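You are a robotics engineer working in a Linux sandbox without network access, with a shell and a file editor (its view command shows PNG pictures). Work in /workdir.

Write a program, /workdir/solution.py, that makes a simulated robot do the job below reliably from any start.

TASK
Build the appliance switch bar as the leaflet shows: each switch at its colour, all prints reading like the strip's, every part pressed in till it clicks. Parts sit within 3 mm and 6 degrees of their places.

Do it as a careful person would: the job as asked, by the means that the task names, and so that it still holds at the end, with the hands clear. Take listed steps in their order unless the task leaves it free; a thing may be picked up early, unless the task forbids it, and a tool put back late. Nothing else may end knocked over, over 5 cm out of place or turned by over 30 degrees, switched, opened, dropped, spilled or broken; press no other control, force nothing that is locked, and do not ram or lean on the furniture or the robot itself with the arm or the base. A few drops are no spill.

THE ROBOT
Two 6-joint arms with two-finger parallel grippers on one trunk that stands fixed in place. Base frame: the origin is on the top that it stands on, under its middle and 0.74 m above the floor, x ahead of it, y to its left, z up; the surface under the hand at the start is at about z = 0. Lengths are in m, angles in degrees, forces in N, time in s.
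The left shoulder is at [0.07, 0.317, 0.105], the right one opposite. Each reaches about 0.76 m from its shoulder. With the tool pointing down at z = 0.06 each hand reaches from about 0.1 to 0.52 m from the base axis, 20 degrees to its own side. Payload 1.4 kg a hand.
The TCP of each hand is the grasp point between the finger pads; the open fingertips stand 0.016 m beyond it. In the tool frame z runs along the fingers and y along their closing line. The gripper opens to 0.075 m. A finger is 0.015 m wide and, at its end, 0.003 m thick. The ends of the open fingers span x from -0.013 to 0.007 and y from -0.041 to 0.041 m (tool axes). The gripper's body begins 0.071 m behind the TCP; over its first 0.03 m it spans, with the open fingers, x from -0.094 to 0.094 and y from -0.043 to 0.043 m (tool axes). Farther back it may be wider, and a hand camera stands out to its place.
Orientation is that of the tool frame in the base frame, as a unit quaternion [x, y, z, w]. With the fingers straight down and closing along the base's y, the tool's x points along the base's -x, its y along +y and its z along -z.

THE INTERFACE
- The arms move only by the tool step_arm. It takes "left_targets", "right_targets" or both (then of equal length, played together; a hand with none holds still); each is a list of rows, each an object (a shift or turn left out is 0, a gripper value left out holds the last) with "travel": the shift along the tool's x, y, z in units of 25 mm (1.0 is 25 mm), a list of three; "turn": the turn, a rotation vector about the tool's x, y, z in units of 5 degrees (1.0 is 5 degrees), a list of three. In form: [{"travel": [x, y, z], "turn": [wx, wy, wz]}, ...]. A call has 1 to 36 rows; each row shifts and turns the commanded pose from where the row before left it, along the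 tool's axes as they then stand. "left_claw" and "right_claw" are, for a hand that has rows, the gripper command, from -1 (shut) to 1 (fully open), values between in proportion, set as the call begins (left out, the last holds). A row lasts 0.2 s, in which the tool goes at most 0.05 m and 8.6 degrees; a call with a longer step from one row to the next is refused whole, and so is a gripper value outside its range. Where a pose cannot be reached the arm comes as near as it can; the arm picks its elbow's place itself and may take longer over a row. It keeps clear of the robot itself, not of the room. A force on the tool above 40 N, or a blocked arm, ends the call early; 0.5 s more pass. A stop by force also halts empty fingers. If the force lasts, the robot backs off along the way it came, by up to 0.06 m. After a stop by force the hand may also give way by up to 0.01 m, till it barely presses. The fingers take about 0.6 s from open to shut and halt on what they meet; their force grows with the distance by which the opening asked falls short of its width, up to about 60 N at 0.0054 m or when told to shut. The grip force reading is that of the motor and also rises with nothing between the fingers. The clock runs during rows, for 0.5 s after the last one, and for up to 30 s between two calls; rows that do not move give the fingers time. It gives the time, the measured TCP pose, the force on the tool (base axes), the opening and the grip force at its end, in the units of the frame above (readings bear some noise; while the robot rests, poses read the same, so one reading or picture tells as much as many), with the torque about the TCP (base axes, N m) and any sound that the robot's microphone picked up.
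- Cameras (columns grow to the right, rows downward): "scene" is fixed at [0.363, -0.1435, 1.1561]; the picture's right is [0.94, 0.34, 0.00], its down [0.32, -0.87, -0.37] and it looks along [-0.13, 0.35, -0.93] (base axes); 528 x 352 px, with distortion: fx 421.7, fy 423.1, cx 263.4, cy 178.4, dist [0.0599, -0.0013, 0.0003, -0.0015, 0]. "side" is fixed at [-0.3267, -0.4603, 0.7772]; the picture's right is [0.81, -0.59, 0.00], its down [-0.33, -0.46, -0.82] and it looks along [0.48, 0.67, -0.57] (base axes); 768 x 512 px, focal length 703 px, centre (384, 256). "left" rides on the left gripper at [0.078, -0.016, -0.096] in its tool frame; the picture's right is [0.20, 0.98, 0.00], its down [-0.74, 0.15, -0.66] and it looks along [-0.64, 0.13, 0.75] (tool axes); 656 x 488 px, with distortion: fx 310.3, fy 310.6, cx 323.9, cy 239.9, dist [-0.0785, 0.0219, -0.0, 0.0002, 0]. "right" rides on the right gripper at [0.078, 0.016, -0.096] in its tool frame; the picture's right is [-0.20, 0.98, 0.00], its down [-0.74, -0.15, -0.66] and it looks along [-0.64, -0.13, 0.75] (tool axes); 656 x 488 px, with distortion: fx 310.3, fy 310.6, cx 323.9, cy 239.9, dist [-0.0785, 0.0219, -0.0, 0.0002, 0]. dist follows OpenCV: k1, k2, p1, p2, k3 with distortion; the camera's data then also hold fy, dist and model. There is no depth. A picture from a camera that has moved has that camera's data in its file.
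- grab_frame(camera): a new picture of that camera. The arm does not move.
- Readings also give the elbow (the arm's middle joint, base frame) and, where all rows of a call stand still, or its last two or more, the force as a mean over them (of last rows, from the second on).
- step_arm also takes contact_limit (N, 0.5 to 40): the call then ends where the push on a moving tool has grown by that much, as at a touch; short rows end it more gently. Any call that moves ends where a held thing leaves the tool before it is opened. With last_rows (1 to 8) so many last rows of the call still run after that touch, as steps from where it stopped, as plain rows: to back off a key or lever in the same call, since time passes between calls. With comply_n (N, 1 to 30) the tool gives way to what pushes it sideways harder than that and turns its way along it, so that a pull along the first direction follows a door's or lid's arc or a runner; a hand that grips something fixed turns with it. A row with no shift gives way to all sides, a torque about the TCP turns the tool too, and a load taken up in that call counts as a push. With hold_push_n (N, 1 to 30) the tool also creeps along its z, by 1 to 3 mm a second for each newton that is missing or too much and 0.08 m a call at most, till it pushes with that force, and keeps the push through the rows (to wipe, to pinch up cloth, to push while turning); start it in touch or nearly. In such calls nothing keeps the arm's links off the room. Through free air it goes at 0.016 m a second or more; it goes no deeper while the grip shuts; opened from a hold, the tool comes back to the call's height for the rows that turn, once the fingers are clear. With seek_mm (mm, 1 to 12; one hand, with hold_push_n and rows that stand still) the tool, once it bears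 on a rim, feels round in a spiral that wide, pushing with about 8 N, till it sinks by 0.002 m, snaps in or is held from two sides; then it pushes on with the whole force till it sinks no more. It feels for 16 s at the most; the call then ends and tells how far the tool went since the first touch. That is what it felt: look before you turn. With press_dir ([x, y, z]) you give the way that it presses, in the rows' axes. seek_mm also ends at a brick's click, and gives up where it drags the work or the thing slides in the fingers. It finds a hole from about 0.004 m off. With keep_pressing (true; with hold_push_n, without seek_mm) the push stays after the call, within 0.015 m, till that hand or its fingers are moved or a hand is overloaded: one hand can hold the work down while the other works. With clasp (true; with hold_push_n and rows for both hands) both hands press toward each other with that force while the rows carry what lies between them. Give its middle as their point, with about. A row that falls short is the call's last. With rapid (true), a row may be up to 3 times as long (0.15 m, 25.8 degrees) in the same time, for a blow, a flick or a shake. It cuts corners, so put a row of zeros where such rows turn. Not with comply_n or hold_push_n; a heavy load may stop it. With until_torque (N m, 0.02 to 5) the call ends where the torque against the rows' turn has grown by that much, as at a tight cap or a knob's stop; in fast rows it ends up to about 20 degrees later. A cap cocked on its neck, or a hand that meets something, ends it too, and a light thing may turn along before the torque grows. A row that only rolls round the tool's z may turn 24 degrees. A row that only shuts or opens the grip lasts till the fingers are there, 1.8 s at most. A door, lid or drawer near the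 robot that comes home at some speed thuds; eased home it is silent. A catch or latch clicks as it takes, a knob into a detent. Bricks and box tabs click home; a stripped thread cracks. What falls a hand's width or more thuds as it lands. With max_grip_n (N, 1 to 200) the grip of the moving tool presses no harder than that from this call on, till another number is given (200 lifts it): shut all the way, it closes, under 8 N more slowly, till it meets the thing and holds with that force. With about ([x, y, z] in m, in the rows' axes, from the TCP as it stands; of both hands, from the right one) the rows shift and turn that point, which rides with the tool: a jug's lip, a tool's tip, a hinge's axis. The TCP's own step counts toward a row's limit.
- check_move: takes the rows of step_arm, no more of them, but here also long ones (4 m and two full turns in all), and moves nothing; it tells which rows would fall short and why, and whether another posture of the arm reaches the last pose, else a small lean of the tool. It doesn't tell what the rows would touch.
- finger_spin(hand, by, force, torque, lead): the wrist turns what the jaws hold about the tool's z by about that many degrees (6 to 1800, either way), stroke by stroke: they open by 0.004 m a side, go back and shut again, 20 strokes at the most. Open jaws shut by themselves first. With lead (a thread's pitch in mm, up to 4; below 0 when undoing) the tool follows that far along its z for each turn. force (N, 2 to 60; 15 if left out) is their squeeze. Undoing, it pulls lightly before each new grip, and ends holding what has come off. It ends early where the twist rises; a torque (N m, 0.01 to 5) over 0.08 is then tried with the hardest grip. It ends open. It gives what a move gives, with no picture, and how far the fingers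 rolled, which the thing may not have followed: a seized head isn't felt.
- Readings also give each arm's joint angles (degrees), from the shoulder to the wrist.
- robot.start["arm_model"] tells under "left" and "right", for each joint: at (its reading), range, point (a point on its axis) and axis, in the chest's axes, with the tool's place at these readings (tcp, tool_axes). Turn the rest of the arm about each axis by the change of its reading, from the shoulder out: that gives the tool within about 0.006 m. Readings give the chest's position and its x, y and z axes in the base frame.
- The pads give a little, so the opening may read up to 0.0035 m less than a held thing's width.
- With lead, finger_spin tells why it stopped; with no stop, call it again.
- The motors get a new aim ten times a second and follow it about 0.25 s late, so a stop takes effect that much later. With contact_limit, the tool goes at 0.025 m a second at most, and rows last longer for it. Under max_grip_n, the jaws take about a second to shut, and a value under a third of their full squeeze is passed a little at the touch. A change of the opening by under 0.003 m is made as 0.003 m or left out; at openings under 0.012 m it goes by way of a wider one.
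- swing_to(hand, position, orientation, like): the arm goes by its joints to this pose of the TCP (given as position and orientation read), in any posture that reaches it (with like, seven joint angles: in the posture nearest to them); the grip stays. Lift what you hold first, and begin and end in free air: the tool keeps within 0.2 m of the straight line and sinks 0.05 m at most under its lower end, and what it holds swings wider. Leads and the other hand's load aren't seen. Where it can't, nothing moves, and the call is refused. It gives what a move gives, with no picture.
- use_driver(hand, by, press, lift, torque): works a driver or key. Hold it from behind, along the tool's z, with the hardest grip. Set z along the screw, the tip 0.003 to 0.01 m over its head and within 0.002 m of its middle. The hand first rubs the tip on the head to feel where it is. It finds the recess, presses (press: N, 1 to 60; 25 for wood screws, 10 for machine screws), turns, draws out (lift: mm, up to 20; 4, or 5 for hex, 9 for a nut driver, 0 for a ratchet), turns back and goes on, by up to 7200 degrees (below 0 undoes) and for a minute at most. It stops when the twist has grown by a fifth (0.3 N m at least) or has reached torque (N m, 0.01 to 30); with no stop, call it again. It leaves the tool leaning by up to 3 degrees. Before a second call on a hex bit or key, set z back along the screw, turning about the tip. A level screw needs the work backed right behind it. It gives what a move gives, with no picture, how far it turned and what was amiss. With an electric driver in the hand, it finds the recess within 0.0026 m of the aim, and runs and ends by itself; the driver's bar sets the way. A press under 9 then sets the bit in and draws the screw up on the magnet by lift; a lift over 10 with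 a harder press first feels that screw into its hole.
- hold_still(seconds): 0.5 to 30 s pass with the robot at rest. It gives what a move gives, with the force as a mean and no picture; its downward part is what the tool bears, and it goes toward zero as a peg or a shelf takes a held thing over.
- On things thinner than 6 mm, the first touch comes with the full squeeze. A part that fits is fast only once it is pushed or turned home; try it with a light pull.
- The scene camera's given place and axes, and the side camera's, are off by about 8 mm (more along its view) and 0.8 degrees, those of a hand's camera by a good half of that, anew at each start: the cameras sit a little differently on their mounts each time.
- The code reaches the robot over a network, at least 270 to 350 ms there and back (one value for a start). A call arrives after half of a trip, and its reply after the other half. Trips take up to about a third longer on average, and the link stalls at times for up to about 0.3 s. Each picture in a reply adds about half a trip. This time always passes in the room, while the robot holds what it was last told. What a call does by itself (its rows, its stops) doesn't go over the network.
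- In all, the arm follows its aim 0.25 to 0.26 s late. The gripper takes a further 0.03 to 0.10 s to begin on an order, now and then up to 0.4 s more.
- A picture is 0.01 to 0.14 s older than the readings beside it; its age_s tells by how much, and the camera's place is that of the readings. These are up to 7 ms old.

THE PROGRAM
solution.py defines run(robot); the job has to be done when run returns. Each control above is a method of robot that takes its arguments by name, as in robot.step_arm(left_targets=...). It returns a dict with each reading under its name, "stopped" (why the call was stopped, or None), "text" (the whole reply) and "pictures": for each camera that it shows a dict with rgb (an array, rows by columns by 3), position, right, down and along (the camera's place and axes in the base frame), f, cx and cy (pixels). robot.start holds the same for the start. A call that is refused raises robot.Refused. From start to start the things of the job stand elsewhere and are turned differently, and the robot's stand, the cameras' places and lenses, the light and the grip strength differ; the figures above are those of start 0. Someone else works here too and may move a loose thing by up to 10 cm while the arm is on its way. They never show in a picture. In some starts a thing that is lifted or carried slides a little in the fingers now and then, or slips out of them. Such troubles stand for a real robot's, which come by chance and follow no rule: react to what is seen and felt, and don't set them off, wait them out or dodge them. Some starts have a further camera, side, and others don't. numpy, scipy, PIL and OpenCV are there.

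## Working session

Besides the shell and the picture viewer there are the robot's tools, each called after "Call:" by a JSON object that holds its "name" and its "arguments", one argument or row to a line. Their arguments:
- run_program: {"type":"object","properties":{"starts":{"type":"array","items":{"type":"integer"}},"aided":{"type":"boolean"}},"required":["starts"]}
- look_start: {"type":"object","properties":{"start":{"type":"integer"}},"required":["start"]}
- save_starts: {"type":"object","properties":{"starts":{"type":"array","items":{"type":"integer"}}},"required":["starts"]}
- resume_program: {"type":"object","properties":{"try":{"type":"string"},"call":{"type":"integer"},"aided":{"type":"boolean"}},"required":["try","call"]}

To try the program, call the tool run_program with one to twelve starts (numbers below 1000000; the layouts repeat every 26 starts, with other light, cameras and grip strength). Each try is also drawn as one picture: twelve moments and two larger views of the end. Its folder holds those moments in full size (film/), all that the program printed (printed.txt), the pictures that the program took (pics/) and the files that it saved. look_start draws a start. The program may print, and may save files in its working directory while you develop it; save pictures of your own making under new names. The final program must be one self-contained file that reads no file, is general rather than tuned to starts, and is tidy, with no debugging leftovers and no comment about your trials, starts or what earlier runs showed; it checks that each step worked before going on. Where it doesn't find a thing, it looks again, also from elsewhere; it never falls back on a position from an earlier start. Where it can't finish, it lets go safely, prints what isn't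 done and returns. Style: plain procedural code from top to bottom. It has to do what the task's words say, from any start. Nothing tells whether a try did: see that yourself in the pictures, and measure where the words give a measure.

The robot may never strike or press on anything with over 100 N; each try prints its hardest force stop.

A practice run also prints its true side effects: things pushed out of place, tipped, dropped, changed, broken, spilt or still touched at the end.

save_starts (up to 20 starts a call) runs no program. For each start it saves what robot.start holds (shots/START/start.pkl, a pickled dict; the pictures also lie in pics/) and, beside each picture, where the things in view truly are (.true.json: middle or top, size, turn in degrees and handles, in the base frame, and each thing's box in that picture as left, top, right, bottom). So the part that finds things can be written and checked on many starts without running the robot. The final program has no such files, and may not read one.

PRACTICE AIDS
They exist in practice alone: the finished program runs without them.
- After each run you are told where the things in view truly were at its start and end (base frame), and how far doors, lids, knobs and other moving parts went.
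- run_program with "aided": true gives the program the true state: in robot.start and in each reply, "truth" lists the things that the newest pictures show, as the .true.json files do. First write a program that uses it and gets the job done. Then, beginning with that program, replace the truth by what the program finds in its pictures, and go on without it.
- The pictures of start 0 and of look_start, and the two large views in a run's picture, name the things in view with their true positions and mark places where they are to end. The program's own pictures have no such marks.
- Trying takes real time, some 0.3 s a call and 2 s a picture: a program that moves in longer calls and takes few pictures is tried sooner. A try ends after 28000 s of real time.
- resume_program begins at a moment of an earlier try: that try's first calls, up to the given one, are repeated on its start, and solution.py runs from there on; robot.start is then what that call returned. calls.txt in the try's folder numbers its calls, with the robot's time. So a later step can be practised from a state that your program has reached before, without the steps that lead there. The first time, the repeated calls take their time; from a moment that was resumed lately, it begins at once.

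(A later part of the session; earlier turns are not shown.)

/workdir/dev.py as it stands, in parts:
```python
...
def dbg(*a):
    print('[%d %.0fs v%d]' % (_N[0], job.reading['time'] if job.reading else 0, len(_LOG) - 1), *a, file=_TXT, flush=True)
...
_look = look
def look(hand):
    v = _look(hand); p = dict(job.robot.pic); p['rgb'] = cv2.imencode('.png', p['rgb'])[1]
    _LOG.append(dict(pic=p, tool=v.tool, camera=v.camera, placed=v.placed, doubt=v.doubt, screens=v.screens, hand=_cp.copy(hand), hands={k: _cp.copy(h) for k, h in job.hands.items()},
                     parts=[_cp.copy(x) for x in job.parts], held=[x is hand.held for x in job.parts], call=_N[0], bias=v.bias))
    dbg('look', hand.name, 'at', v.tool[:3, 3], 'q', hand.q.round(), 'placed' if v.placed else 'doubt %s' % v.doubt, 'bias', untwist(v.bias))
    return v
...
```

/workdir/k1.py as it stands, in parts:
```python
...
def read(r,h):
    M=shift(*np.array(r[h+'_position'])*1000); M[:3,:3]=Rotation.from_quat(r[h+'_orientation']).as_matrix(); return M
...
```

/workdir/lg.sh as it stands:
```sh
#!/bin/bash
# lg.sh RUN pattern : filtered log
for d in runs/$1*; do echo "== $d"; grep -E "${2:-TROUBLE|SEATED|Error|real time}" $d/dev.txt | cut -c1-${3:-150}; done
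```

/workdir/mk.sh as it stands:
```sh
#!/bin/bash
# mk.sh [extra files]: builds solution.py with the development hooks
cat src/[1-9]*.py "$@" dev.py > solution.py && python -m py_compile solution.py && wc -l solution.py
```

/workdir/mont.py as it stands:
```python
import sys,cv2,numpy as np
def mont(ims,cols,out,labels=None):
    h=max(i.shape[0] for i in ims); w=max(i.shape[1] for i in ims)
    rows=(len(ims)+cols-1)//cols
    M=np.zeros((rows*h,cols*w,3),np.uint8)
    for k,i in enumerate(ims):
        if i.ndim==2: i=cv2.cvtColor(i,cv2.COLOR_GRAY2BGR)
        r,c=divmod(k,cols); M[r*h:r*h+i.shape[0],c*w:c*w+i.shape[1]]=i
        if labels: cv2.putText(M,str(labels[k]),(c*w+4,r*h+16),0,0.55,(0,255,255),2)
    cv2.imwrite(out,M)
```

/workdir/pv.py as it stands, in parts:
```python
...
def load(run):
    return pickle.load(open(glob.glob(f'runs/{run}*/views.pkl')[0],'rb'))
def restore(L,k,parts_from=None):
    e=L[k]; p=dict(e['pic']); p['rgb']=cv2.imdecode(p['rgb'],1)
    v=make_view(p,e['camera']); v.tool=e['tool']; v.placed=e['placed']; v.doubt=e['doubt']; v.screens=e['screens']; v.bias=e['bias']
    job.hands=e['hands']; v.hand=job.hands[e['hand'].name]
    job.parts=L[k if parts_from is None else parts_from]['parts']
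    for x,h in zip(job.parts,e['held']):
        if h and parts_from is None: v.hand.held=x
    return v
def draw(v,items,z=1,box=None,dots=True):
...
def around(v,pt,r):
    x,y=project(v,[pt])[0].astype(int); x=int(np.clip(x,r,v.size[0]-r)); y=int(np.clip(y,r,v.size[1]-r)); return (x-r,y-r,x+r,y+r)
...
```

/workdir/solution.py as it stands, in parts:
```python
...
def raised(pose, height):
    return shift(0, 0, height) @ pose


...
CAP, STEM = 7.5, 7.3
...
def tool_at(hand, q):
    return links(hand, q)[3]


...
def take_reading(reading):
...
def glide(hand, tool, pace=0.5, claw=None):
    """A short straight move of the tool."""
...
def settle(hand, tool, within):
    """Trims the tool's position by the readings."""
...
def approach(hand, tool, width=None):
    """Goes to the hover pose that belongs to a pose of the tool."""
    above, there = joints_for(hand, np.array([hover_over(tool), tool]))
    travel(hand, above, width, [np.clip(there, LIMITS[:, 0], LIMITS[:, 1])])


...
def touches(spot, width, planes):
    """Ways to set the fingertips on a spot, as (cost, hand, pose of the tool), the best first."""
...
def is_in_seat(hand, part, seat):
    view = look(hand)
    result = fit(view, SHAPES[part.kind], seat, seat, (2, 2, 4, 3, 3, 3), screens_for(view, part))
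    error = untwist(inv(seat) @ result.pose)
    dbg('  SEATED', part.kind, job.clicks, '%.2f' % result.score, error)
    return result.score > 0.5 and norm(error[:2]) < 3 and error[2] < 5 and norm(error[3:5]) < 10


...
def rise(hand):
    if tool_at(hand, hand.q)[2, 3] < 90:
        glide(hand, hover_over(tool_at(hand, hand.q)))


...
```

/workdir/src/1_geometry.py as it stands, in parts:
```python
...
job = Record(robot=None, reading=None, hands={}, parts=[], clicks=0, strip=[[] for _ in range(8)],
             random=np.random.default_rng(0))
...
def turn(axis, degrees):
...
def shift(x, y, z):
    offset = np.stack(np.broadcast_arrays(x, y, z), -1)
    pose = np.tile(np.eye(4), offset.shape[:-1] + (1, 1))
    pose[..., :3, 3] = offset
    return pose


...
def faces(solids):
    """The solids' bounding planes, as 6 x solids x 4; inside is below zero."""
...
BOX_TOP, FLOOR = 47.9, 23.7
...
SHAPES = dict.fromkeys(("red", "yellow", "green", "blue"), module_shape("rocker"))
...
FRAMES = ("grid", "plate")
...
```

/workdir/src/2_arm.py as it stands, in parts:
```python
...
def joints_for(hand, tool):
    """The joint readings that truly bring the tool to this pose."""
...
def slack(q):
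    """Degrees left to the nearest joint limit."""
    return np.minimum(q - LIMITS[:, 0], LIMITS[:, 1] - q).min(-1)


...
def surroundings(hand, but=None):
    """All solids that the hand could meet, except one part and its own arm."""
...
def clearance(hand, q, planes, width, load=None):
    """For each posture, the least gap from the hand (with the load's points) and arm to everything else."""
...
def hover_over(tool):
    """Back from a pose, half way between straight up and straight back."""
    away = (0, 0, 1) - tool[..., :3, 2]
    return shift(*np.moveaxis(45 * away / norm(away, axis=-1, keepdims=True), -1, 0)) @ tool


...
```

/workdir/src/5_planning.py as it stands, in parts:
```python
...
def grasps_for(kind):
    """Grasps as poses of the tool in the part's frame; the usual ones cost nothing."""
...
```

Call:
{"name": "run_program", "arguments": {
  "starts": [0,6,14,18]
}}

```text
start 0: the program ran to its end; ended at 239 s after 141 calls; force stops 0; side effects: none; picture: runs/015_start0/film.png
truly, at the start (base frame, m): cable grommet middle [0.185, 0.033, 0.008], turned 79.0 degrees; cable grommet middle [0.432, -0.024, 0.008], turned 90.0 degrees; grid frame middle [0.42, 0.465, 0.017], turned -90.0 degrees; red oven switch module middle [0.191, 0.104, 0.012], turned -147.0 degrees; blue fridge switch module middle [0.323, 0.581, 0.012], turned 138.0 degrees; green washer switch module middle [0.203, 0.317, 0.012], turned 142.0 degrees; yellow hood switch module middle [0.181, 0.491, 0.012], turned 23.0 degrees; fuse module middle [0.257, 0.553, 0.012], turned -120.0 degrees; fuse module middle [0.4, 0.696, 0.012], turned 71.0 degrees; fuse module middle [0.306, -0.003, 0.012], turned 74.0 degrees; fuse module middle [0.442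, 0.626, 0.012], turned -115.0 degrees; clip-on face plate middle [0.42, 0.155, 0.017], turned -90.0 degrees; red tap valve middle [0.415, -0.25, 0.035], turned -90.0 degrees; cross handle middle [0.33, -0.265, 0.007], turned -100.0 degrees; blue tap valve middle [0.415, -0.18, 0.035], turned -90.0 degrees; spout bush middle [0.33, -0.175, 0.011], turned -90.0 degrees
truly, at the end (base frame, m): cable grommet middle [0.307, 0.092, 0.008], turned 20.0 degrees; cable grommet middle [0.163, 0.211, 0.008], turned -134.0 degrees; grid frame middle [0.42, 0.465, 0.017], turned -90.0 degrees; red oven switch module middle [0.191, 0.104, 0.012], turned -147.0 degrees; blue fridge switch module middle [0.323, 0.581, 0.012], turned 138.0 degrees; green washer switch module middle [0.203, 0.317, 0.012], turned 142.0 degrees; yellow hood switch module middle [0.181, 0.491, 0.012], turned 23.0 degrees; fuse module middle [0.257, 0.553, 0.012], turned -120.0 degrees; fuse module middle [0.4, 0.696, 0.012], turned 71.0 degrees; fuse module middle [0.306, -0.003, 0.012], turned 74.0 degrees; fuse module middle [0.442, 0.626, 0.012], turned -115.0 degrees; clip-on face plate middle [0.42, 0.155, 0.017], turned -90.0 degrees; valve shroud middle [0.255, -0.125, 0.017], turned -90.0 degrees; blue index button middle [0.245, -0.2, 0.008], turned -90.0 degrees; spout bush middle [0.33, -0.175, 0.011], turned -90.0 degrees; leaflet middle [0.576, 0.14, 0.133], turned 90.0 degrees
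Traceback (most recent call last):
  File "solution.py", line 1581, in run
    try: _run(_Spy(robot))
         ~~~~^^^^^^^^^^^^^
  File "solution.py", line 1541, in run
    fill([("grommet", shift(x, 0, FLOOR)) for x in (-60, 60)])
    ~~~~^^^^^^^^^^^^^^^^^^^^^^^^^^^^^^^^^^^^^^^^^^^^^^^^^^^^^^
  File "solution.py", line 1533, in fill
    raise Trouble("too many attempts")
<run_path>.Trouble: too many attempts

start 6: the program ran to its end; ended at 1093 s after 735 calls; force stops 0; side effects: none; picture: runs/015_start6/film.png
truly, at the start (base frame, m): cable grommet middle [0.321, 0.098, 0.008], turned -81.0 degrees; cable grommet middle [0.109, -0.083, 0.008], turned -51.0 degrees; grid frame middle [0.42, 0.465, 0.017], turned -90.0 degrees; red oven switch module middle [0.173, 0.207, 0.012], turned 10.0 degrees; blue fridge switch module middle [0.191, 0.418, 0.012], turned 154.0 degrees; green washer switch module middle [0.36, 0.262, 0.012], turned 179.0 degrees; yellow hood switch module middle [0.156, 0.603, 0.012], turned -175.0 degrees; fuse module middle [0.32, 0.526, 0.012], turned 46.0 degrees; fuse module middle [0.259, 0.605, 0.012], turned -47.0 degrees; fuse module middle [0.179, 0.05, 0.012], turned -88.0 degrees; fuse module middle [0.179, 0.504, 0.012], turned -110.0 degrees; clip-on face plate middle [0.42, 0.155, 0.017], turned -90.0 degrees; red tap valve middle [0.415, -0.25, 0.035], turned -90.0 degrees; cross handle middle [0.33, -0.265, 0.007], turned -100.0 degrees; blue tap valve middle [0.415, -0.18, 0.035], turned -90.0 degrees; spout bush middle [0.33, -0.175, 0.011], turned -90.0 degrees
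truly, at the end (base frame, m): cable grommet middle [0.285, 0.25, 0.024], turned -46.0 degrees; cable grommet middle [0.285, 0.37, 0.024], turned 24.0 degrees; grid frame middle [0.285, 0.31, 0.053], turned -90.0 degrees; red oven switch module middle [0.285, 0.401, 0.053], turned -90.0 degrees; blue fridge switch module middle [0.285, 0.349, 0.053], turned -90.0 degrees; green washer switch module middle [0.285, 0.297, 0.053], turned -90.0 degrees; yellow hood switch module middle [0.285, 0.245, 0.053], turned -90.0 degrees; fuse module middle [0.285, 0.375, 0.052], turned -90.0 degrees; fuse module middle [0.285, 0.323, 0.052], turned -90.0 degrees; fuse module middle [0.285, 0.219, 0.052], turned -90.0 degrees; fuse module middle [0.285, 0.271, 0.052], turned -91.0 degrees; clip-on face plate middle [0.285, 0.31, 0.062], turned -90.0 degrees; pillar base ring middle [0.245, -0.275, 0.004], turned -90.0 degrees; cross handle middle [0.33, -0.265, 0.007], turned -100.0 degrees; blue index button middle [0.245, -0.2, 0.008], turned -90.0 degrees; spout bush middle [0.33, -0.175, 0.011], turned -90.0 degrees

start 14: the program ran to its end; ended at 1580 s after 761 calls; force stops 0; side effects: none; picture: runs/015_start14/film.png
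truly, at the start (base frame, m): cable grommet middle [0.027, 0.094, 0.008], turned -73.0 degrees; cable grommet middle [0.139, -0.019, 0.008], turned -61.0 degrees; grid frame middle [0.37, 0.315, 0.017], turned -90.0 degrees; red oven switch module middle [0.281, -0.135, 0.012], turned 142.0 degrees; blue fridge switch module middle [0.223, 0.477, 0.012], turned 146.0 degrees; green washer switch module middle [0.157, 0.303, 0.012], turned -46.0 degrees; yellow hood switch module middle [0.291, 0.547, 0.012], turned -3.0 degrees; fuse module middle [0.098, 0.488, 0.012], turned -155.0 degrees; fuse module middle [0.278, 0.341, 0.012], turned -172.0 degrees; fuse module middle [0.317, 0.089, 0.012], turned -18.0 degrees; fuse module middle [0.035, 0.565, 0.012], turned 130.0 degrees; clip-on face plate middle [0.37, 0.005, 0.017], turned -90.0 degrees; blue tap valve middle [0.365, -0.33, 0.035], turned -90.0 degrees; red tap valve middle [0.365, -0.4, 0.035], turned -90.0 degrees; spout bush middle [0.28, -0.325, 0.011], turned -90.0 degrees; leaflet middle [0.534, 0.425, 0.133], turned -90.0 degrees
truly, at the end (base frame, m): cable grommet middle [0.235, 0.22, 0.024], turned -45.0 degrees; cable grommet middle [0.235, 0.1, 0.024], turned 14.0 degrees; grid frame middle [0.235, 0.16, 0.053], turned -90.0 degrees; red oven switch module middle [0.256, 0.437, 0.018], turned 130.0 degrees; blue fridge switch module middle [0.235, 0.199, 0.053], turned -90.0 degrees; green washer switch module middle [0.153, -0.099, 0.018], turned 30.0 degrees; yellow hood switch module middle [0.235, 0.095, 0.053], turned -90.0 degrees; fuse module middle [0.13, 0.582, 0.012], turned 150.0 degrees; fuse module middle [0.333, 0.526, 0.012], turned 90.0 degrees; fuse module middle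 [0.278, 0.376, 0.012], turned -51.0 degrees; fuse module middle [0.035, 0.565, 0.012], turned 130.0 degrees; clip-on face plate middle [0.37, 0.005, 0.017], turned -90.0 degrees; spout bush middle [0.28, -0.325, 0.011], turned -90.0 degrees; valve shroud middle [0.205, -0.275, 0.017], turned -90.0 degrees; blue tap valve middle [0.365, -0.33, 0.035], turned -90.0 degrees; blue index button middle [0.195, -0.35, 0.008], turned -90.0 degrees
Traceback (most recent call last):
  File "solution.py", line 1581, in run
    try: _run(_Spy(robot))
         ~~~~^^^^^^^^^^^^^
  File "solution.py", line 1543, in run
    fill([(kind, shift(x, 0, top)) for kind, x in zip(("red", "blue", "green", "yellow"), SLOTS[::2])])
    ~~~~^^^^^^^^^^^^^^^^^^^^^^^^^^^^^^^^^^^^^^^^^^^^^^^^^^^^^^^^^^^^^^^^^^^^^^^^^^^^^^^^^^^^^^^^^^^^^^^
  File "solution.py", line 1533, in fill
    raise Trouble("too many attempts")
<run_path>.Trouble: too many attempts

start 18: the program ran to its end; ended at 1842 s after 936 calls; force stops 0; side effects: none; picture: runs/015_start18/film.png
truly, at the start (base frame, m): cable grommet middle [0.269, -0.035, 0.008], turned -57.0 degrees; cable grommet middle [0.327, 0.089, 0.008], turned -161.0 degrees; grid frame middle [0.42, 0.465, 0.017], turned -90.0 degrees; red oven switch module middle [0.259, 0.082, 0.012], turned 168.0 degrees; blue fridge switch module middle [0.337, 0.606, 0.012], turned 158.0 degrees; green washer switch module middle [0.284, 0.686, 0.012], turned -102.0 degrees; yellow hood switch module middle [0.275, 0.517, 0.012], turned 30.0 degrees; fuse module middle [0.139, 0.472, 0.012], turned 46.0 degrees; fuse module middle [0.414, 0.669, 0.012], turned -2.0 degrees; fuse module middle [0.363, -0.077, 0.012], turned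 57.0 degrees; fuse module middle [0.251, 0.592, 0.012], turned 48.0 degrees; clip-on face plate middle [0.42, 0.155, 0.017], turned -90.0 degrees; red tap valve middle [0.415, -0.25, 0.035], turned -90.0 degrees; cross handle middle [0.33, -0.265, 0.007], turned -100.0 degrees; blue tap valve middle [0.415, -0.18, 0.035], turned -90.0 degrees; spout bush middle [0.33, -0.175, 0.011], turned -90.0 degrees
truly, at the end (base frame, m): cable grommet middle [0.285, 0.37, 0.024], turned 6.0 degrees; cable grommet middle [0.285, 0.25, 0.025], turned -165.0 degrees; grid frame middle [0.285, 0.31, 0.053], turned -90.0 degrees; red oven switch module middle [0.285, 0.401, 0.053], turned -90.0 degrees; blue fridge switch module middle [0.285, 0.349, 0.053], turned -91.0 degrees; green washer switch module middle [0.285, 0.297, 0.053], turned -91.0 degrees; yellow hood switch module middle [0.285, 0.245, 0.053], turned -90.0 degrees; fuse module middle [0.285, 0.375, 0.052], turned -90.0 degrees; fuse module middle [0.285, 0.271, 0.052], turned -90.0 degrees; fuse module middle [0.232, 0.018, 0.017], turned -115.0 degrees; fuse module middle [0.285, 0.323, 0.052], turned -90.0 degrees; clip-on face plate middle [0.42, 0.155, 0.017], turned -90.0 degrees; valve shroud middle [0.255, -0.125, 0.017], turned -90.0 degrees; pillar base ring middle [0.245, -0.275, 0.004], turned -90.0 degrees; cross handle middle [0.33, -0.265, 0.007], turned -100.0 degrees; blue index button middle [0.245, -0.2, 0.008], turned -90.0 degrees
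The grommet is in its place, but no click was heard.
Traceback (most recent call last):
  File "solution.py", line 1581, in run
    try: _run(_Spy(robot))
         ~~~~^^^^^^^^^^^^^
  File "solution.py", line 1544, in run
    fill([("fuse", shift(x, 0, top)) for x in SLOTS[1::2]])
    ~~~~^^^^^^^^^^^^^^^^^^^^^^^^^^^^^^^^^^^^^^^^^^^^^^^^^^^
  File "solution.py", line 1533, in fill
    raise Trouble("too many attempts")
<run_path>.Trouble: too many attempts
```

View /workdir/runs/015_start6/film.png

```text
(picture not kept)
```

```bash
cd /workdir; ./lg.sh 015_start6 "TROUBLE|SEATED|PRESS|REFUSED|NOGRASP|pop|thud|real time|\['[rf]" 200;  ./lg.sh 015_start0 "TROUBLE|SEATED|PRESS|REFUSED|NOGRASP|PICK|PLACE|pop|thud|real time" 130 | head -30
```

```text
== runs/015_start6
[44 66s v12] ['rrrrr', 'ffffff', 'bbb', 'fffff', 'gggggg', 'ffffff', 'yyyyyy', 'ffffff']
[76 105s v20]   SEATED grommet 1 0.83 [-0.5 -0.2 -0.7 -0.1 -0.3 -0. ]
[114 163s v28]   SEATED grommet 2 0.81 [-0.6 -0.1 -0.7 -0.  -0.5  0. ]
[140 196s v34]   SEATED grid 3 0.97 [ 0.  -0.1  0.8  0.1  0.  -0.1]
[152 214s v36] TROUBLE the arm was stopped: stopped in row 6 (left hand): the held thing left the tool; the commanded pose is now the measured one
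[214 312s v50]   SEATED red 4 0.78 [-0.3  0.2  0.2  0.3 -1.1  0.1]
[258 388s v60] TROUBLE the part did not get to its place
[302 458s v68] TROUBLE the fingers did not get round the part
[332 504s v74]   SEATED yellow 5 0.83 [ 0.2 -0.1  0.4  0.7 -2.3  0.2]
[374 568s v84] TROUBLE the part did not go in
[411 613s v93]   SEATED green 6 0.85 [ 0.2 -0.1  0.3  0.7 -0.4  0. ]
[436 653s v98] TROUBLE the fingers did not get round the part
[480 722s v107]   SEATED blue 7 0.78 [-0.1  0.2  0.3  0.6 -1.3 -0.3]
[523 788s v116]   SEATED fuse 8 0.86 [-0.1  0.1 -0.2  0.1 -2.3 -0. ]
[565 856s v124]   SEATED fuse 9 0.84 [ 0.2  0.  -0.9 -0.1 -1.4  0.5]
[607 922s v133]   SEATED fuse 10 0.86 [ 0.   0.  -0.3 -0.  -2.6 -0.1]
[667 1007s v146]   SEATED fuse 11 0.91 [ 0.   0.  -0.5  0.2 -2.6 -0.4]
[690 1040s v152] TROUBLE the part did not go in
[707 1058s v157] TROUBLE the part did not go in
[733 1086s v162]   SEATED plate 12 0.71 [ 0.   0.2 -0.2  0.3  0.2 -0.3]
[733 1086s v162] ['rrrrrrrffrrrrfrrfffffrrrfrrffrfrrrfrrfff', 'ffffffffffffffffffffffffffffffffffffffffffffffffffff', 'bbbbbbbbbfbbbbbfffffbfbbbbbbbbbbbbffbffbfbbbffffffbbbbbb', 'fffffffffffffffffffff
[735 1092s v162] real time 709 cpu 85
== runs/015_start0
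[55 86s v15] PICK grommet for grommet at [ 276.7 -101.4    8.2] right cost 0.0 from [-0.2 -0.   1. ] x [-1.   0.  -0.2]
[64 99s v17] PLACE grommet [220.   20.    7.3] [0. 0. 1.] False False
[70 109s v18] NOGRASP grommet [222.5  20.6   9. ] 1
[70 109s v18] NOGRASP grommet [335.9 143.4   5.7] 1
[70 109s v18] NOGRASP grommet [222.5  20.6   9. ] 2
[70 109s v18] NOGRASP grommet [335.9 143.4   5.7] 2
[70 109s v18] NOGRASP grommet [222.5  20.6   9. ] 3
[79 130s v20] NOGRASP grommet [221.2  20.7   8. ] 1
[79 130s v20] NOGRASP grommet [221.2  20.7   8. ] 2
[79 130s v20] NOGRASP grommet [221.2  20.7   8. ] 3
[88 147s v22] PICK grommet for grommet at [335.9 143.4   5.7] right cost 0.0 from [ 0.2 -0.   1. ] x [-1.   0.   0.2]
[98 161s v24] PLACE grommet [ 200.  -200.     7.3] [0. 0. 1.] False False
[104 175s v25] NOGRASP grommet [ 200.7 -200.     7.4] 3
[113 190s v27] NOGRASP grommet [ 199.3 -203.2    8. ] 1
[113 190s v27] PICK grommet for grommet at [ 199.3 -203.2    8. ] right cost 2.0 from [-0.6 -0.   0.8] x [-0.8  0.  -0.6]
[123 208s v29] PLACE grommet [220.   20.    7.3] [0. 0. 1.] False False
[127 216s v30] TROUBLE the part did not get to its place
[129 220s v30] PLACE grommet [220.   40.    7.3] [0. 0. 1.] False False
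[132 223s v31] TROUBLE the place is taken
[134 227s v31] PLACE grommet [ 100.  -120.     7.3] [0. 0. 1.] False False
[141 239s v32] NOGRASP grommet [220.   21.3   7.6] 1
[141 239s v32] NOGRASP grommet [220.   21.3   7.6] 2
[141 239s v32] NOGRASP grommet [220.   21.3   7.6] 3
[141 239s v32] TROUBLE the part can't be got at
[141 239s v32] NOGRASP grommet [  99.8 -120.9    7.4] 4
[141 239s v32] TROUBLE the part can't be got at
[141 239s v32] NOGRASP grommet [220.   21.3   7.6] 5
[141 239s v32] TROUBLE the part can't be got at
[141 239s v32] NOGRASP grommet [  99.8 -120.9    7.4] 6
```

```bash
cd /workdir; export OMP_NUM_THREADS=1; cat > t16.py <<'E'
exec(open("pv.py").read().split("if __name__")[0])
for run,k in (('015_start0',18),('015_start6',14)):
    L=load(run); v=restore(L,k); h=job.hands['left']; print(h.errors[:6],h.errors[6:12],h.errors[12:18],h.stand[:3,3])
    p=[p for p in job.parts if p.kind=='grommet'][0]
    pl=faces(surroundings(h,p))
    for x in (-60,60):
      for g in grasps_for('grommet')[::2][:5]:
        o=''
        for a in (0,90,180,270):
            t=shift(x,0,FLOOR)@turn('z',a)@g.tool; q=joints_for(h,np.array([t,hover_over(t)]))
            o+=' | %d sl %.0f %.0f gap %s'%(a,*slack(q),clearance(h,q,pl,g.width+5).round(1))
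        print(x,g.cost,g.tool[0,2].round(2),o)
E
python t16.py
```

```text
[-0.21 -0.    0.34  0.5   0.61 -0.41] [ 0.16 -0.23  1.95 -0.16 -0.38  0.17] [10.31 10.2  -2.67  0.06 -0.73 -0.44] [  19.28 -232.42  104.9 ]
-60 0.0 0.0  | 0 sl 19 19 gap [ 0.5 23.2] | 90 sl 30 20 gap [ 0.5 23.2] | 180 sl 30 20 gap [ 0.5 23.2] | 270 sl -43 -43 gap [ 0.5 23.2]
-60 0.0 -0.17  | 0 sl 27 21 gap [ 1.3 22.4] | 90 sl 21 11 gap [-0.2 22.4] | 180 sl 27 17 gap [ 1.3 22.4] | 270 sl -39 -39 gap [-0.2 22.4]
-60 0.0 0.17  | 0 sl 11 10 gap [ 0.5 21.6] | 90 sl 39 28 gap [ 2.9 21.6] | 180 sl 32 21 gap [ 0.5 21.6] | 270 sl -46 -46 gap [ 2.9 21.6]
-60 1.0 -0.37  | 0 sl 34 22 gap [-5.4 -7.9] | 90 sl 11 1 gap [-1.3 21. ] | 180 sl 22 12 gap [-0.4 21. ] | 270 sl -35 -33 gap [-1.3 21. ]
-60 1.0 0.37  | 0 sl 0 -1 gap [ 0.1 19.3] | 90 sl 34 37 gap [ 1.2 19.3] | 180 sl 33 22 gap [ 0.1 19.3] | 270 sl -49 -50 gap [ 1.2 19.3]
60 0.0 0.0  | 0 sl 30 19 gap [-60.5 -53.3] | 90 sl 30 20 gap [-16. -11.] | 180 sl 24 19 gap [-25.4 -25.1] | 270 sl -49 -49 gap [-14.2 -14.5]
60 0.0 -0.17  | 0 sl 28 17 gap [-90.6 -88.1] | 90 sl 21 11 gap [ -7.4 -12.2] | 180 sl 32 20 gap [-8.1 -6. ] | 270 sl -46 -46 gap [-0.2 14.3]
60 0.0 0.17  | 0 sl 32 21 gap [-24.5 -14.8] | 90 sl 39 28 gap [ -6.7 -12. ] | 180 sl 16 15 gap [-40.4 -43.6] | 270 sl -51 -51 gap [-22.2 -12.7]
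60 1.0 -0.37  | 0 sl 24 13 gap [-83.9 -73. ] | 90 sl 11 1 gap [ -1.3 -13. ] | 180 sl 32 20 gap [-0.4 10.9] | 270 sl -42 -41 gap [-1.3 21. ]
60 1.0 0.37  | 0 sl 31 20 gap [-3.4  0.9] | 90 sl 33 37 gap [-20.6 -13.9] | 180 sl 5 3 gap [-55.  -62.2] | 270 sl -54 -54 gap [ -8.2 -11.5]
[-0.31  0.08  0.78  0.61 -0.41  0.68] [ 0.47 -0.01  1.86 -0.2  -0.63  0.16] [-5.57 -0.03 -1.12  0.01 -1.16 -0.76] [  10.86 -213.64  105.1 ]
-60 0.0 0.0  | 0 sl 19 19 gap [ 0.5 23.2] | 90 sl 31 20 gap [ 0.5 23.2] | 180 sl 31 20 gap [ 0.5 23.2] | 270 sl -43 -43 gap [ 0.5 23.2]
-60 0.0 -0.17  | 0 sl 27 22 gap [ 1.3 22.4] | 90 sl 22 12 gap [-0.2 22.4] | 180 sl 28 17 gap [ 1.3 22.4] | 270 sl -39 -39 gap [-0.2 22.4]
-60 0.0 0.17  | 0 sl 11 10 gap [ 0.5 21.6] | 90 sl 39 28 gap [ 2.9 21.6] | 180 sl 33 22 gap [ 0.5 21.6] | 270 sl -46 -47 gap [ 2.9 21.6]
-60 1.0 -0.37  | 0 sl 34 22 gap [-0.4 21. ] | 90 sl 12 2 gap [-1.3 21. ] | 180 sl 23 12 gap [-0.4 21. ] | 270 sl -35 -33 gap [-1.3 21. ]
-60 1.0 0.37  | 0 sl 1 -1 gap [ 0.1 19.3] | 90 sl 34 37 gap [ 1.2 19.3] | 180 sl 34 22 gap [ 0.1 19.3] | 270 sl -50 -51 gap [ 1.2 19.3]
60 0.0 0.0  | 0 sl 31 20 gap [ 0.5 23.2] | 90 sl 31 20 gap [ 0.5 23.2] | 180 sl 23 19 gap [ 0.5 23.2] | 270 sl -48 -48 gap [ 0.5 23.2]
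60 0.0 -0.17  | 0 sl 29 18 gap [ 1.3 22.4] | 90 sl 22 12 gap [-0.2 22.4] | 180 sl 31 21 gap [ 1.3 22.4] | 270 sl -45 -45 gap [-0.2 22.4]
60 0.0 0.17  | 0 sl 32 21 gap [ 0.5 21.6] | 90 sl 39 28 gap [ 2.9 21.6] | 180 sl 15 14 gap [ 0.5 21.6] | 270 sl -51 -51 gap [ 2.9 21.6]
60 1.0 -0.37  | 0 sl 25 14 gap [-0.4 21. ] | 90 sl 12 2 gap [-1.3 21. ] | 180 sl 32 21 gap [-0.4 21. ] | 270 sl -42 -40 gap [-1.3 21. ]
60 1.0 0.37  | 0 sl 32 20 gap [ 0.1 19.3] | 90 sl 33 37 gap [ 1.2 19.3] | 180 sl 5 3 gap [ 0.1 19.3] | 270 sl -53 -54 gap [ 1.2 19.3]
```

```bash
cd /workdir; awk '/PLACE grommet.*True/{p=1} /PICK grid/{p=0} p' runs/015_start18/dev.txt | grep -v " look " | cut -c1-140 | head -90
```

```text
[93 144s v25] PLACE grommet [60.   0.  23.7] [0. 0. 1.] True False
[96 149s v26]   hold 0.77 0.77 n 47 w 24.1 [ 0. -0. -0.  0. -0. -0.]
[96 149s v26]   line [-5.3, -1.7, 31.2, 0.3, 0.4, -0.1] True
[100 153s v27]   hold 0.72 0.74 n 47 w 24.1 [ 0.  -0.   0.  -0.  -0.1 -0. ]
[100 153s v27]   line [0.8, -0.6, 0.4, -0.3, -0.3, 0.1] True
[102 155s v28]   hold 0.70 0.74 n 47 w 24.1 [ 0.  -0.   0.   0.  -0.1 -0. ]
[102 155s v28]   line [0.1, 1.0, 2.1, -0.0, -0.6, 0.3] True
[104 156s v29]   hold 0.85 0.83 n 34 w 24.1 [ 0.  -0.   0.   0.  -0.1 -0. ]
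[104 156s v29]   line [-1.6, -0.4, -1.9, -0.3, 0.5, 0.2] True
[106 158s v30]   hold 0.77 0.81 n 47 w 24.1 [-0.   0.   0.  -0.  -0.1  0. ]
[106 158s v30]   line [1.8, -0.1, 1.1, -0.3, -0.9, 0.2] True
[107 160s v30]    enter -0.6999999999999993 reached 4.8 [0.2 0.4] [-2.0, 0.2, 6.7]
[108 161s v30]    enter -1 reached 4.8 [0.3 0.4] [-0.7, -0.1, 7.5]
[109 162s v30]    push 6 f 3.8 from 7.5 moved [-0.4  0.1  0. ]
[110 163s v30]    push 11 f 11.2 from 7.5 moved [-0.2 -0.3 -0.7]
[111 164s v30]    push 16 f 15.6 from 7.5 moved [-0.6 -1.9 -3.3]
[112 165s v30]    push 21 f 18.5 from 7.5 moved [-0.6 -2.  -3.8]
[113 166s v30]    push 26 f 20.9 from 7.5 moved [-0.2 -2.8 -5.2]
[117 172s v31]   SEATED grommet 0 0.66 [ 0.2 -0.1  2.   0.2 -1.4 -0. ]
[117 172s v31] PRESS grommet 0
[123 181s v32]    push 6 f 6.8 from 4.2 moved [ 0.5 -0.1 -0.3]
[124 182s v32]    push 11 f 12.1 from 4.2 moved [ 0.4 -0.2 -0.7]
[125 183s v32]    push 16 f 15.5 from 4.2 moved [ 0.1 -0.3 -1. ]
[126 184s v32]    push 21 f 20.5 from 4.2 moved [-0.1 -0.5 -1.3]
[127 185s v32]    push 26 f 24.4 from 4.2 moved [-0.1 -0.5 -1.6]
[128 186s v32]    push 31 f 27.2 from 4.2 moved [-0.7 -1.9 -3.4]
[129 188s v32]    push 36 f 29.9 from 4.2 moved [-0.8 -2.6 -5.3]
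[131 192s v32] PRESS grommet 70
[137 198s v33]    push 6 f 8.8 from 3.8 moved [-0.   0.1 -0.5]
[138 199s v33]    push 11 f 13.4 from 3.8 moved [ 0.2  0.2 -0.6]
[139 200s v33]    push 16 f 18.2 from 3.8 moved [ 0.2  0.1 -0.9]
[140 201s v33]    push 21 f 21.0 from 3.8 moved [ 0.1  0.1 -1.5]
[141 202s v33]    push 26 f 24.7 from 3.8 moved [ 0.3 -0.4 -2. ]
[142 203s v33]    push 31 f 27.1 from 3.8 moved [-0.3 -1.4 -3.8]
[143 204s v33]    push 36 f 30.1 from 3.8 moved [-0.6 -2.5 -5.3]
[145 208s v33] PRESS grommet -70
[151 215s v34]    push 6 f 5.7 from 2.9 moved [ 0.4  0.2 -0.8]
[152 216s v34]    push 11 f 12.0 from 2.9 moved [-0.2  0.2 -1.3]
[153 217s v34]    push 16 f 16.4 from 2.9 moved [ 0.5 -0.  -1.6]
[154 218s v34]    push 21 f 20.3 from 2.9 moved [ 0.1  0.1 -1.9]
[155 219s v34]    push 26 f 24.8 from 2.9 moved [-0.1 -0.1 -2.1]
[156 220s v34]    push 31 f 27.0 from 2.9 moved [-0.7 -1.2 -3.8]
[157 221s v34]    push 36 f 29.0 from 2.9 moved [-1.  -2.4 -5.9]
[159 225s v34] PICK grommet for grommet at [346.1 -16.4   7.8] left cost 0.0 from [-0.2 -0.   1. ] x [-1.   0.  -0.2]
[162 229s v35]   refit True 0.93 grommet [-1.2 -0.9  0.3  0.1 -0.1  0. ]
[163 232s v35]   arrive [ 0.3 -0.8  0.9] dq [-0.2 -0.1 -0.1  0.1 -0.1 -0.2] q [-58.  29.  90.  52.   0.   1.] gap [9.8] [0.1, 0.2, 2.4]
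[167 237s v35]   grip [-0.7 -0.3 -1. ] w 25.1 of 25.5 32.3
[169 239s v36]   hold 0.33 0.51 n 51 w 25.1 [ 0.6 -0.   0.9 -0.2 -3.2 -0. ]
[169 239s v36] PLACE grommet [-60.    0.   23.7] [0. 0. 1.] True False
[172 244s v37]   hold 0.55 0.57 n 51 w 25.1 [ 0.  0.  0. -0. -0.  0.]
[172 244s v37]   line [-2.1, 0.4, 30.2, 0.0, -0.0, -0.1] True
[177 249s v38]   hold 0.33 0.45 n 49 w 25.1 [ 0.7 -0.1 -1.2 -0.4  0.7  0. ]
[177 249s v38] TROUBLE the part is not seen in the fingers
[179 253s v38] PLACE grommet [-60.    0.   23.7] [0. 0. 1.] True False
[182 256s v39]   hold 0.51 0.51 n 51 w 25.1 [-0. -0. -0. -0. -0. -0.]
[182 256s v39]   line [-3.5, -0.2, 32.0, -0.3, 0.1, 0.5] True
[187 261s v40]   hold 0.38 0.53 n 45 w 25.1 [-0.  -0.3 -0.5 -0.2  1.1 -0. ]
[187 261s v40]   line [-0.8, -1.2, -2.1, -0.2, 1.4, -0.1] True
[189 263s v41]   hold 0.34 0.38 n 50 w 25.1 [ 0. -0. -0. -0.  0. -0.]
[189 263s v41] TROUBLE the part is not seen in the fingers
[191 267s v41] PLACE grommet [-60.    0.   23.7] [0. 0. 1.] True False
[194 270s v42]   hold 0.43 0.49 n 49 w 25.1 [ 0.1  0.1  0.1 -0.  -0.   0. ]
[194 270s v42] TROUBLE the part is not seen in the fingers
[196 274s v42] PLACE grommet [-60.    0.   23.7] [0. 0. 1.] True False
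[199 277s v43]   hold 0.46 0.47 n 50 w 25.1 [ 0.1  0.1  0.1 -0.  -0.   0. ]
[199 277s v43]   line [-3.4, -0.1, 31.0, -0.1, -0.0, -0.1] True
[204 282s v44]   hold 0.39 0.41 n 49 w 25.1 [-0. -0.  0. -0. -0.  0.]
[204 282s v44] TROUBLE the part is not seen in the fingers
[206 287s v44] PLACE grommet [-60.    0.   23.7] [0. 0. 1.] True False
[209 289s v45]   hold 0.47 0.49 n 49 w 25.1 [ 0.  0.  0. -0. -0.  0.]
[209 289s v45]   line [-1.6, 2.4, 31.5, -0.1, 0.2, 0.2] True
[214 295s v46]   hold 0.32 0.46 n 50 w 25.1 [ 0.3  0.2  0.  -0.2  0.8  0.1]
[214 295s v46]   line [0.2, 0.4, -0.5, -0.4, 0.4, 0.3] True
[215 297s v46]    enter -0.6999999999999993 reached 1.0 [-0.4 -0.3] [-2.3, 0.6, 3.3]
[216 298s v46]    enter -1 reached 0.9 [-0.  -0.2] [-1.0, 0.2, 4.8]
[217 299s v46]    push 6 f 8.2 from 4.8 moved [-0.9 -0.3 -0.3]
[218 300s v46]    push 11 f 8.5 from 4.8 moved [-0.9 -0.5 -2.1]
[219 301s v46]    push 16 f 14.9 from 4.8 moved [-0.9 -0.3 -2.9]
[220 302s v46]    push 21 f 19.8 from 4.8 moved [-0.9 -0.3 -3. ]
[221 303s v46]    push 26 f 23.3 from 4.8 moved [-0.8 -0.4 -3.2]
[222 304s v46]    push 31 f 27.1 from 4.8 moved [-0.5 -1.  -4.7]
[226 310s v47]   SEATED grommet 1 0.86 [-0.5 -0.3  0.6 -0.1 -0.5 -0. ]
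[226 310s v47] PRESS grommet 0
[233 321s v48]    push 6 f 7.5 from 4.8 moved [ 0.   0.3 -0.2]
[234 322s v48]    push 11 f 11.4 from 4.8 moved [ 0.   0.3 -0.4]
[235 323s v48]    push 16 f 14.9 from 4.8 moved [ 0.4  0.5 -0.8]
[236 323s v48]   REPLY step_arm None | ['heard: snap'] ['heard']
[236 324s v48]    push 21 f 19.6 from 4.8 moved [ 0.6  0.2 -1.9]
```

```bash
cd /workdir; export OMP_NUM_THREADS=1; cat > pz.py <<'E'
# pz.py RUN kind k... : zoom on the held (or nearest to the tool) part of a kind
exec(open("pv.py").read().split("if __name__")[0])
L=load(sys.argv[1]); kind=sys.argv[2]; ims=[]; ks=[int(a) for a in sys.argv[3:]]
for k in ks:
    v=restore(L,k); n=restore(L,k,min(k+1,len(L)-1)) if 0 else v
    p=v.hand.held or min([p for p in job.parts if kind in (p.kind,'any')],key=lambda p:norm(p.pose[:3,3]-v.tool[:3,3]))
    pose=v.tool@v.hand.grip if p is v.hand.held else p.pose
    r=80 if p.kind not in FRAMES else 240
    im=draw(v,[(SHAPES[p.kind],pose)],2 if r<100 else 1,around(v,pose[:3,3],r)); ims.append((255*(im/255.)**.6).astype(np.uint8))
mont(ims,min(4 if r<100 else 3,len(ims)),'v/a.png',ks)
E
python pz.py 015_start18 grommet 27 30 31 32 36 38 44 47; grep -h -B1 -A1 "heard: snap" runs/015*/dev.txt | grep push | awk '{print $4,$5,$7}' | paste - - | tr '\n' ';' | cut -c1-1500
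```

```text
push 16 17.2	push 21 19.1;push 11 14.7	push 16 18.4;push 16 15.6	push 21 20.1;push 11 14.1	push 16 18.7;push 11 13.9	push 16 14.6;push 16 14.9	push 21 19.6;push 11 12.4	push 16 17.7;push 21 20.5	push 26 24.2;push 11 13.2	push 16 15.9;push 11 11.4	push 16 17.0;push 16 16.9	push 21 20.0;push 16 15.3	push 21 17.0;push 11 14.0	push 16 17.8;push 11 12.1	push 16 13.6;push 11 15.4	push 16 17.2;push 16 17.4	push 21 20.6;push 16 16.9	push 21 21.6;push 16 15.1	push 21 18.8;push 11 10.6	push 16 15.1;push 11 13.3	push 16 15.3;push 11 12.9	push 16 16.8;push 16 13.7	push 21 21.4;push 16 15.0	push 21 17.2;push 11 11.4	push 16 14.4;push 16 13.4	push 21 19.7;push 31 24.1	push 36 26.4;
```

View /workdir/v/a.png

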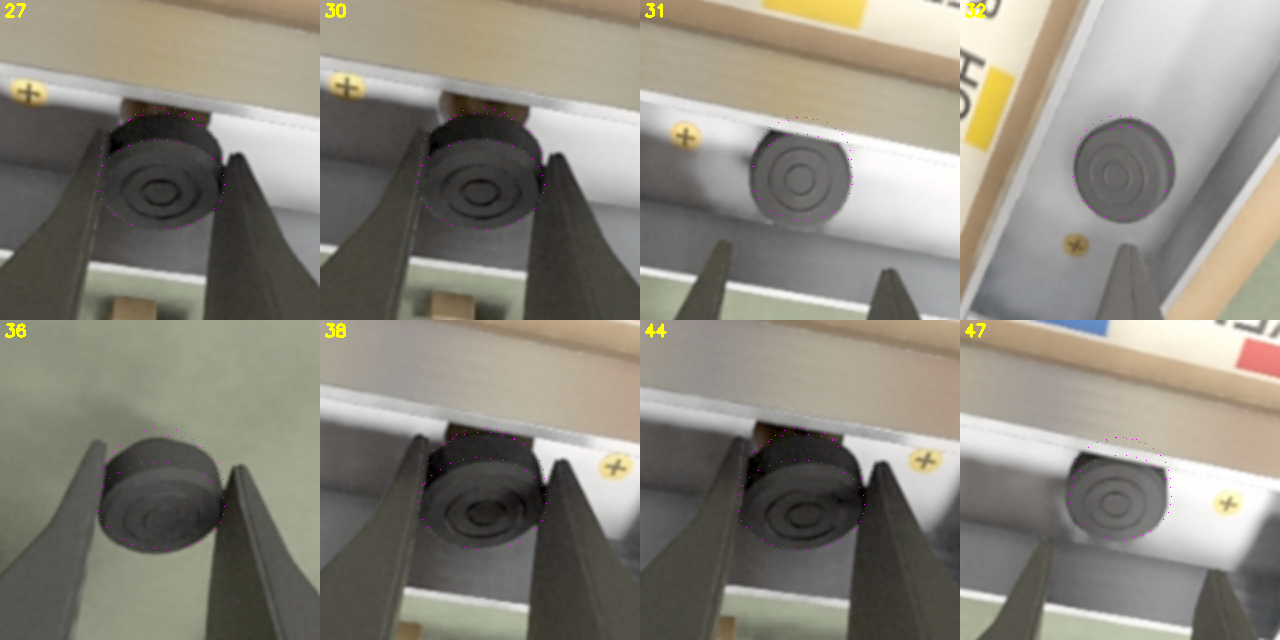

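```bash
cd /workdir; sed -n '116,124p' runs/015_start18/calls.txt | cut -c1-150; tail -1 runs/015_start18/calls.txt | cut -c1-100; tail -1 runs/015_start18/dev.txt; grep "look.*v32\]\|v32\] look" runs/015_start18/dev.txt | cut -c1-100
cat > rs.py <<'E'
# rs.py RUN view extra.py : solution.py that takes up the state stored with that view
import sys,pickle,glob,base64,zlib,subprocess
run,k,extra=sys.argv[1],int(sys.argv[2]),sys.argv[3]
e=pickle.load(open(glob.glob(f'runs/{run}/views.pkl')[0],'rb'))[k]
blob=base64.b64encode(zlib.compress(pickle.dumps({x:e.get(x) for x in ('hands','parts','held','clicks','strip')}|{'name':e['hand'].name}))).decode()
open('_rs.py','w').write(f'''
def take_up(robot):
    import base64, zlib
    e = _pk.loads(zlib.decompress(base64.b64decode("{blob}")))
    job.robot, job.hands, job.parts = robot, e['hands'], e['parts']
    job.clicks = e['clicks'] if e['clicks'] is not None else sum(bool(p.fitted) for p in job.parts)
    job.strip = e['strip'] or job.strip
    for p, h in zip(job.parts, e['held']):
        if h: job.hands[e['name']].held = p
    for h in job.hands.values(): h.anchored = False
    take_reading(robot.hold_still(seconds=0.5))
    return job.hands[e['name']]
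'''+open(extra).read())
subprocess.run(['./mk.sh','_rs.py']); print('resume at call',e['call'])
E
sed -i "s/call=_N\[0\], bias=v.bias))/call=_N[0], bias=v.bias, clicks=job.clicks, strip=_cp.deepcopy(job.strip)))/" dev.py
cat > x4.py <<'E'
def run(robot):
    hand = take_up(robot); job.clicks = 0
    part = [p for p in job.parts if p.fitted][0]
    planes = {name: faces(surroundings(h, part)) for name, h in job.hands.items()}
    _, hand, tool = touches(part.pose @ shift(0, 0, CAP + 1.5), 0, planes)[0]
    approach(hand, tool, 0); tool = tool @ look(hand).bias
    glide(hand, raised(tool, 4)); settle(hand, raised(tool, 4), 1); glide(hand, raised(tool, -1))
    start = tool_at(hand, hand.q)
    for depth in range(6, 70, 5):
        glide(hand, raised(start, -depth))
        f = job.reading[hand.name + "_contact_force"]
        dbg('push', depth, f, tool_at(hand, hand.q)[:3, 3] - start[:3, 3], hand.q - hand.aim)
        if depth % 10 == 6: 
            v = _look(hand); dbg('    seen', v.tool[:3, 3] - start[:3, 3], v.placed)
        if job.clicks or f[2] > 36: break
    rise(hand); is_in_seat(hand, part, part.pose)
E
python rs.py 015_start18 32 x4.py
```

```text
116 171.8 s step_arm
117 172.1 s grab_frame
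118 172.9 s check_move
119 176.2 s step_arm
120 176.5 s grab_frame
121 178.9 s step_arm
122 179.9 s step_arm
123 181.1 s step_arm
124 182.1 s step_arm
936 1841.4 s grab_frame
[936 1841s v205] real time 1546 cpu 732
[120 176s v32] look left at [60.2 -0.3 92.5] q [-21.  -2. 114.  70.  -1.  53.] placed bias [-0.7 -0.
1613 solution.py
resume at call 120
```

Call:
{"name": "resume_program", "arguments": {
  "try": "015_start18",
  "call": 120
}}

```text
start 18: the program ran to its end; ended at 197 s after 21 calls; force stops 1, the hardest at 41 N; side effects: grid grommet is still touched; picture: runs/016_start18/film.png
truly, at the start (base frame, m): cable grommet middle [0.269, -0.035, 0.008], turned -57.0 degrees; cable grommet middle [0.327, 0.089, 0.008], turned -161.0 degrees; grid frame middle [0.42, 0.465, 0.017], turned -90.0 degrees; red oven switch module middle [0.259, 0.082, 0.012], turned 168.0 degrees; blue fridge switch module middle [0.337, 0.606, 0.012], turned 158.0 degrees; green washer switch module middle [0.284, 0.686, 0.012], turned -102.0 degrees; yellow hood switch module middle [0.275, 0.517, 0.012], turned 30.0 degrees; fuse module middle [0.139, 0.472, 0.012], turned 46.0 degrees; fuse module middle [0.414, 0.669, 0.012], turned -2.0 degrees; fuse module middle [0.363, -0.077, 0.012], turned 57.0 degrees; fuse module middle [0.251, 0.592, 0.012], turned 48.0 degrees; clip-on face plate middle [0.42, 0.155, 0.017], turned -90.0 degrees; red tap valve middle [0.415, -0.25, 0.035], turned -90.0 degrees; cross handle middle [0.33, -0.265, 0.007], turned -100.0 degrees; blue tap valve middle [0.415, -0.18, 0.035], turned -90.0 degrees; spout bush middle [0.33, -0.175, 0.011], turned -90.0 degrees
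truly, at the end (base frame, m): cable grommet middle [0.269, -0.035, 0.008], turned -57.0 degrees; cable grommet middle [0.287, 0.25, 0.027], turned -165.0 degrees; grid frame middle [0.42, 0.465, 0.017], turned -90.0 degrees; red oven switch module middle [0.259, 0.082, 0.012], turned 168.0 degrees; blue fridge switch module middle [0.337, 0.606, 0.012], turned 158.0 degrees; green washer switch module middle [0.284, 0.686, 0.012], turned -102.0 degrees; yellow hood switch module middle [0.275, 0.517, 0.012], turned 30.0 degrees; fuse module middle [0.139, 0.472, 0.012], turned 46.0 degrees; fuse module middle [0.414, 0.669, 0.012], turned -2.0 degrees; fuse module middle [0.363, -0.077, 0.012], turned 57.0 degrees; fuse module middle [0.251, 0.592, 0.012], turned 48.0 degrees; clip-on face plate middle [0.42, 0.155, 0.017], turned -90.0 degrees; pillar base ring middle [0.245, -0.275, 0.004], turned -90.0 degrees; cross handle middle [0.33, -0.265, 0.007], turned -100.0 degrees; blue index button middle [0.245, -0.2, 0.008], turned -90.0 degrees; spout bush middle [0.33, -0.175, 0.011], turned -90.0 degrees
 500, in glide
    follow(hand, np.clip(postures, LIMITS[:, 0] - 0.8, LIMITS[:, 1] + 0.8), pace, claw)
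    ~~~~~~^^^^^^^^^^^^^^^^^^^^^^^^^^^^^^^^^^^^^^^^^^^^^^^^^^^^^^^^^^^^^^^^^^^^^^^^^^^^^
  File "solution.py", line 486, in follow
    raise Trouble("the arm was stopped: %s" % reading["stopped"])
<run_path>.Trouble: the arm was stopped: stopped in row 1 (left hand): the force on the tool passed its limit at 41 N (the readings are from after the stop); the commanded pose is now the measured one
```

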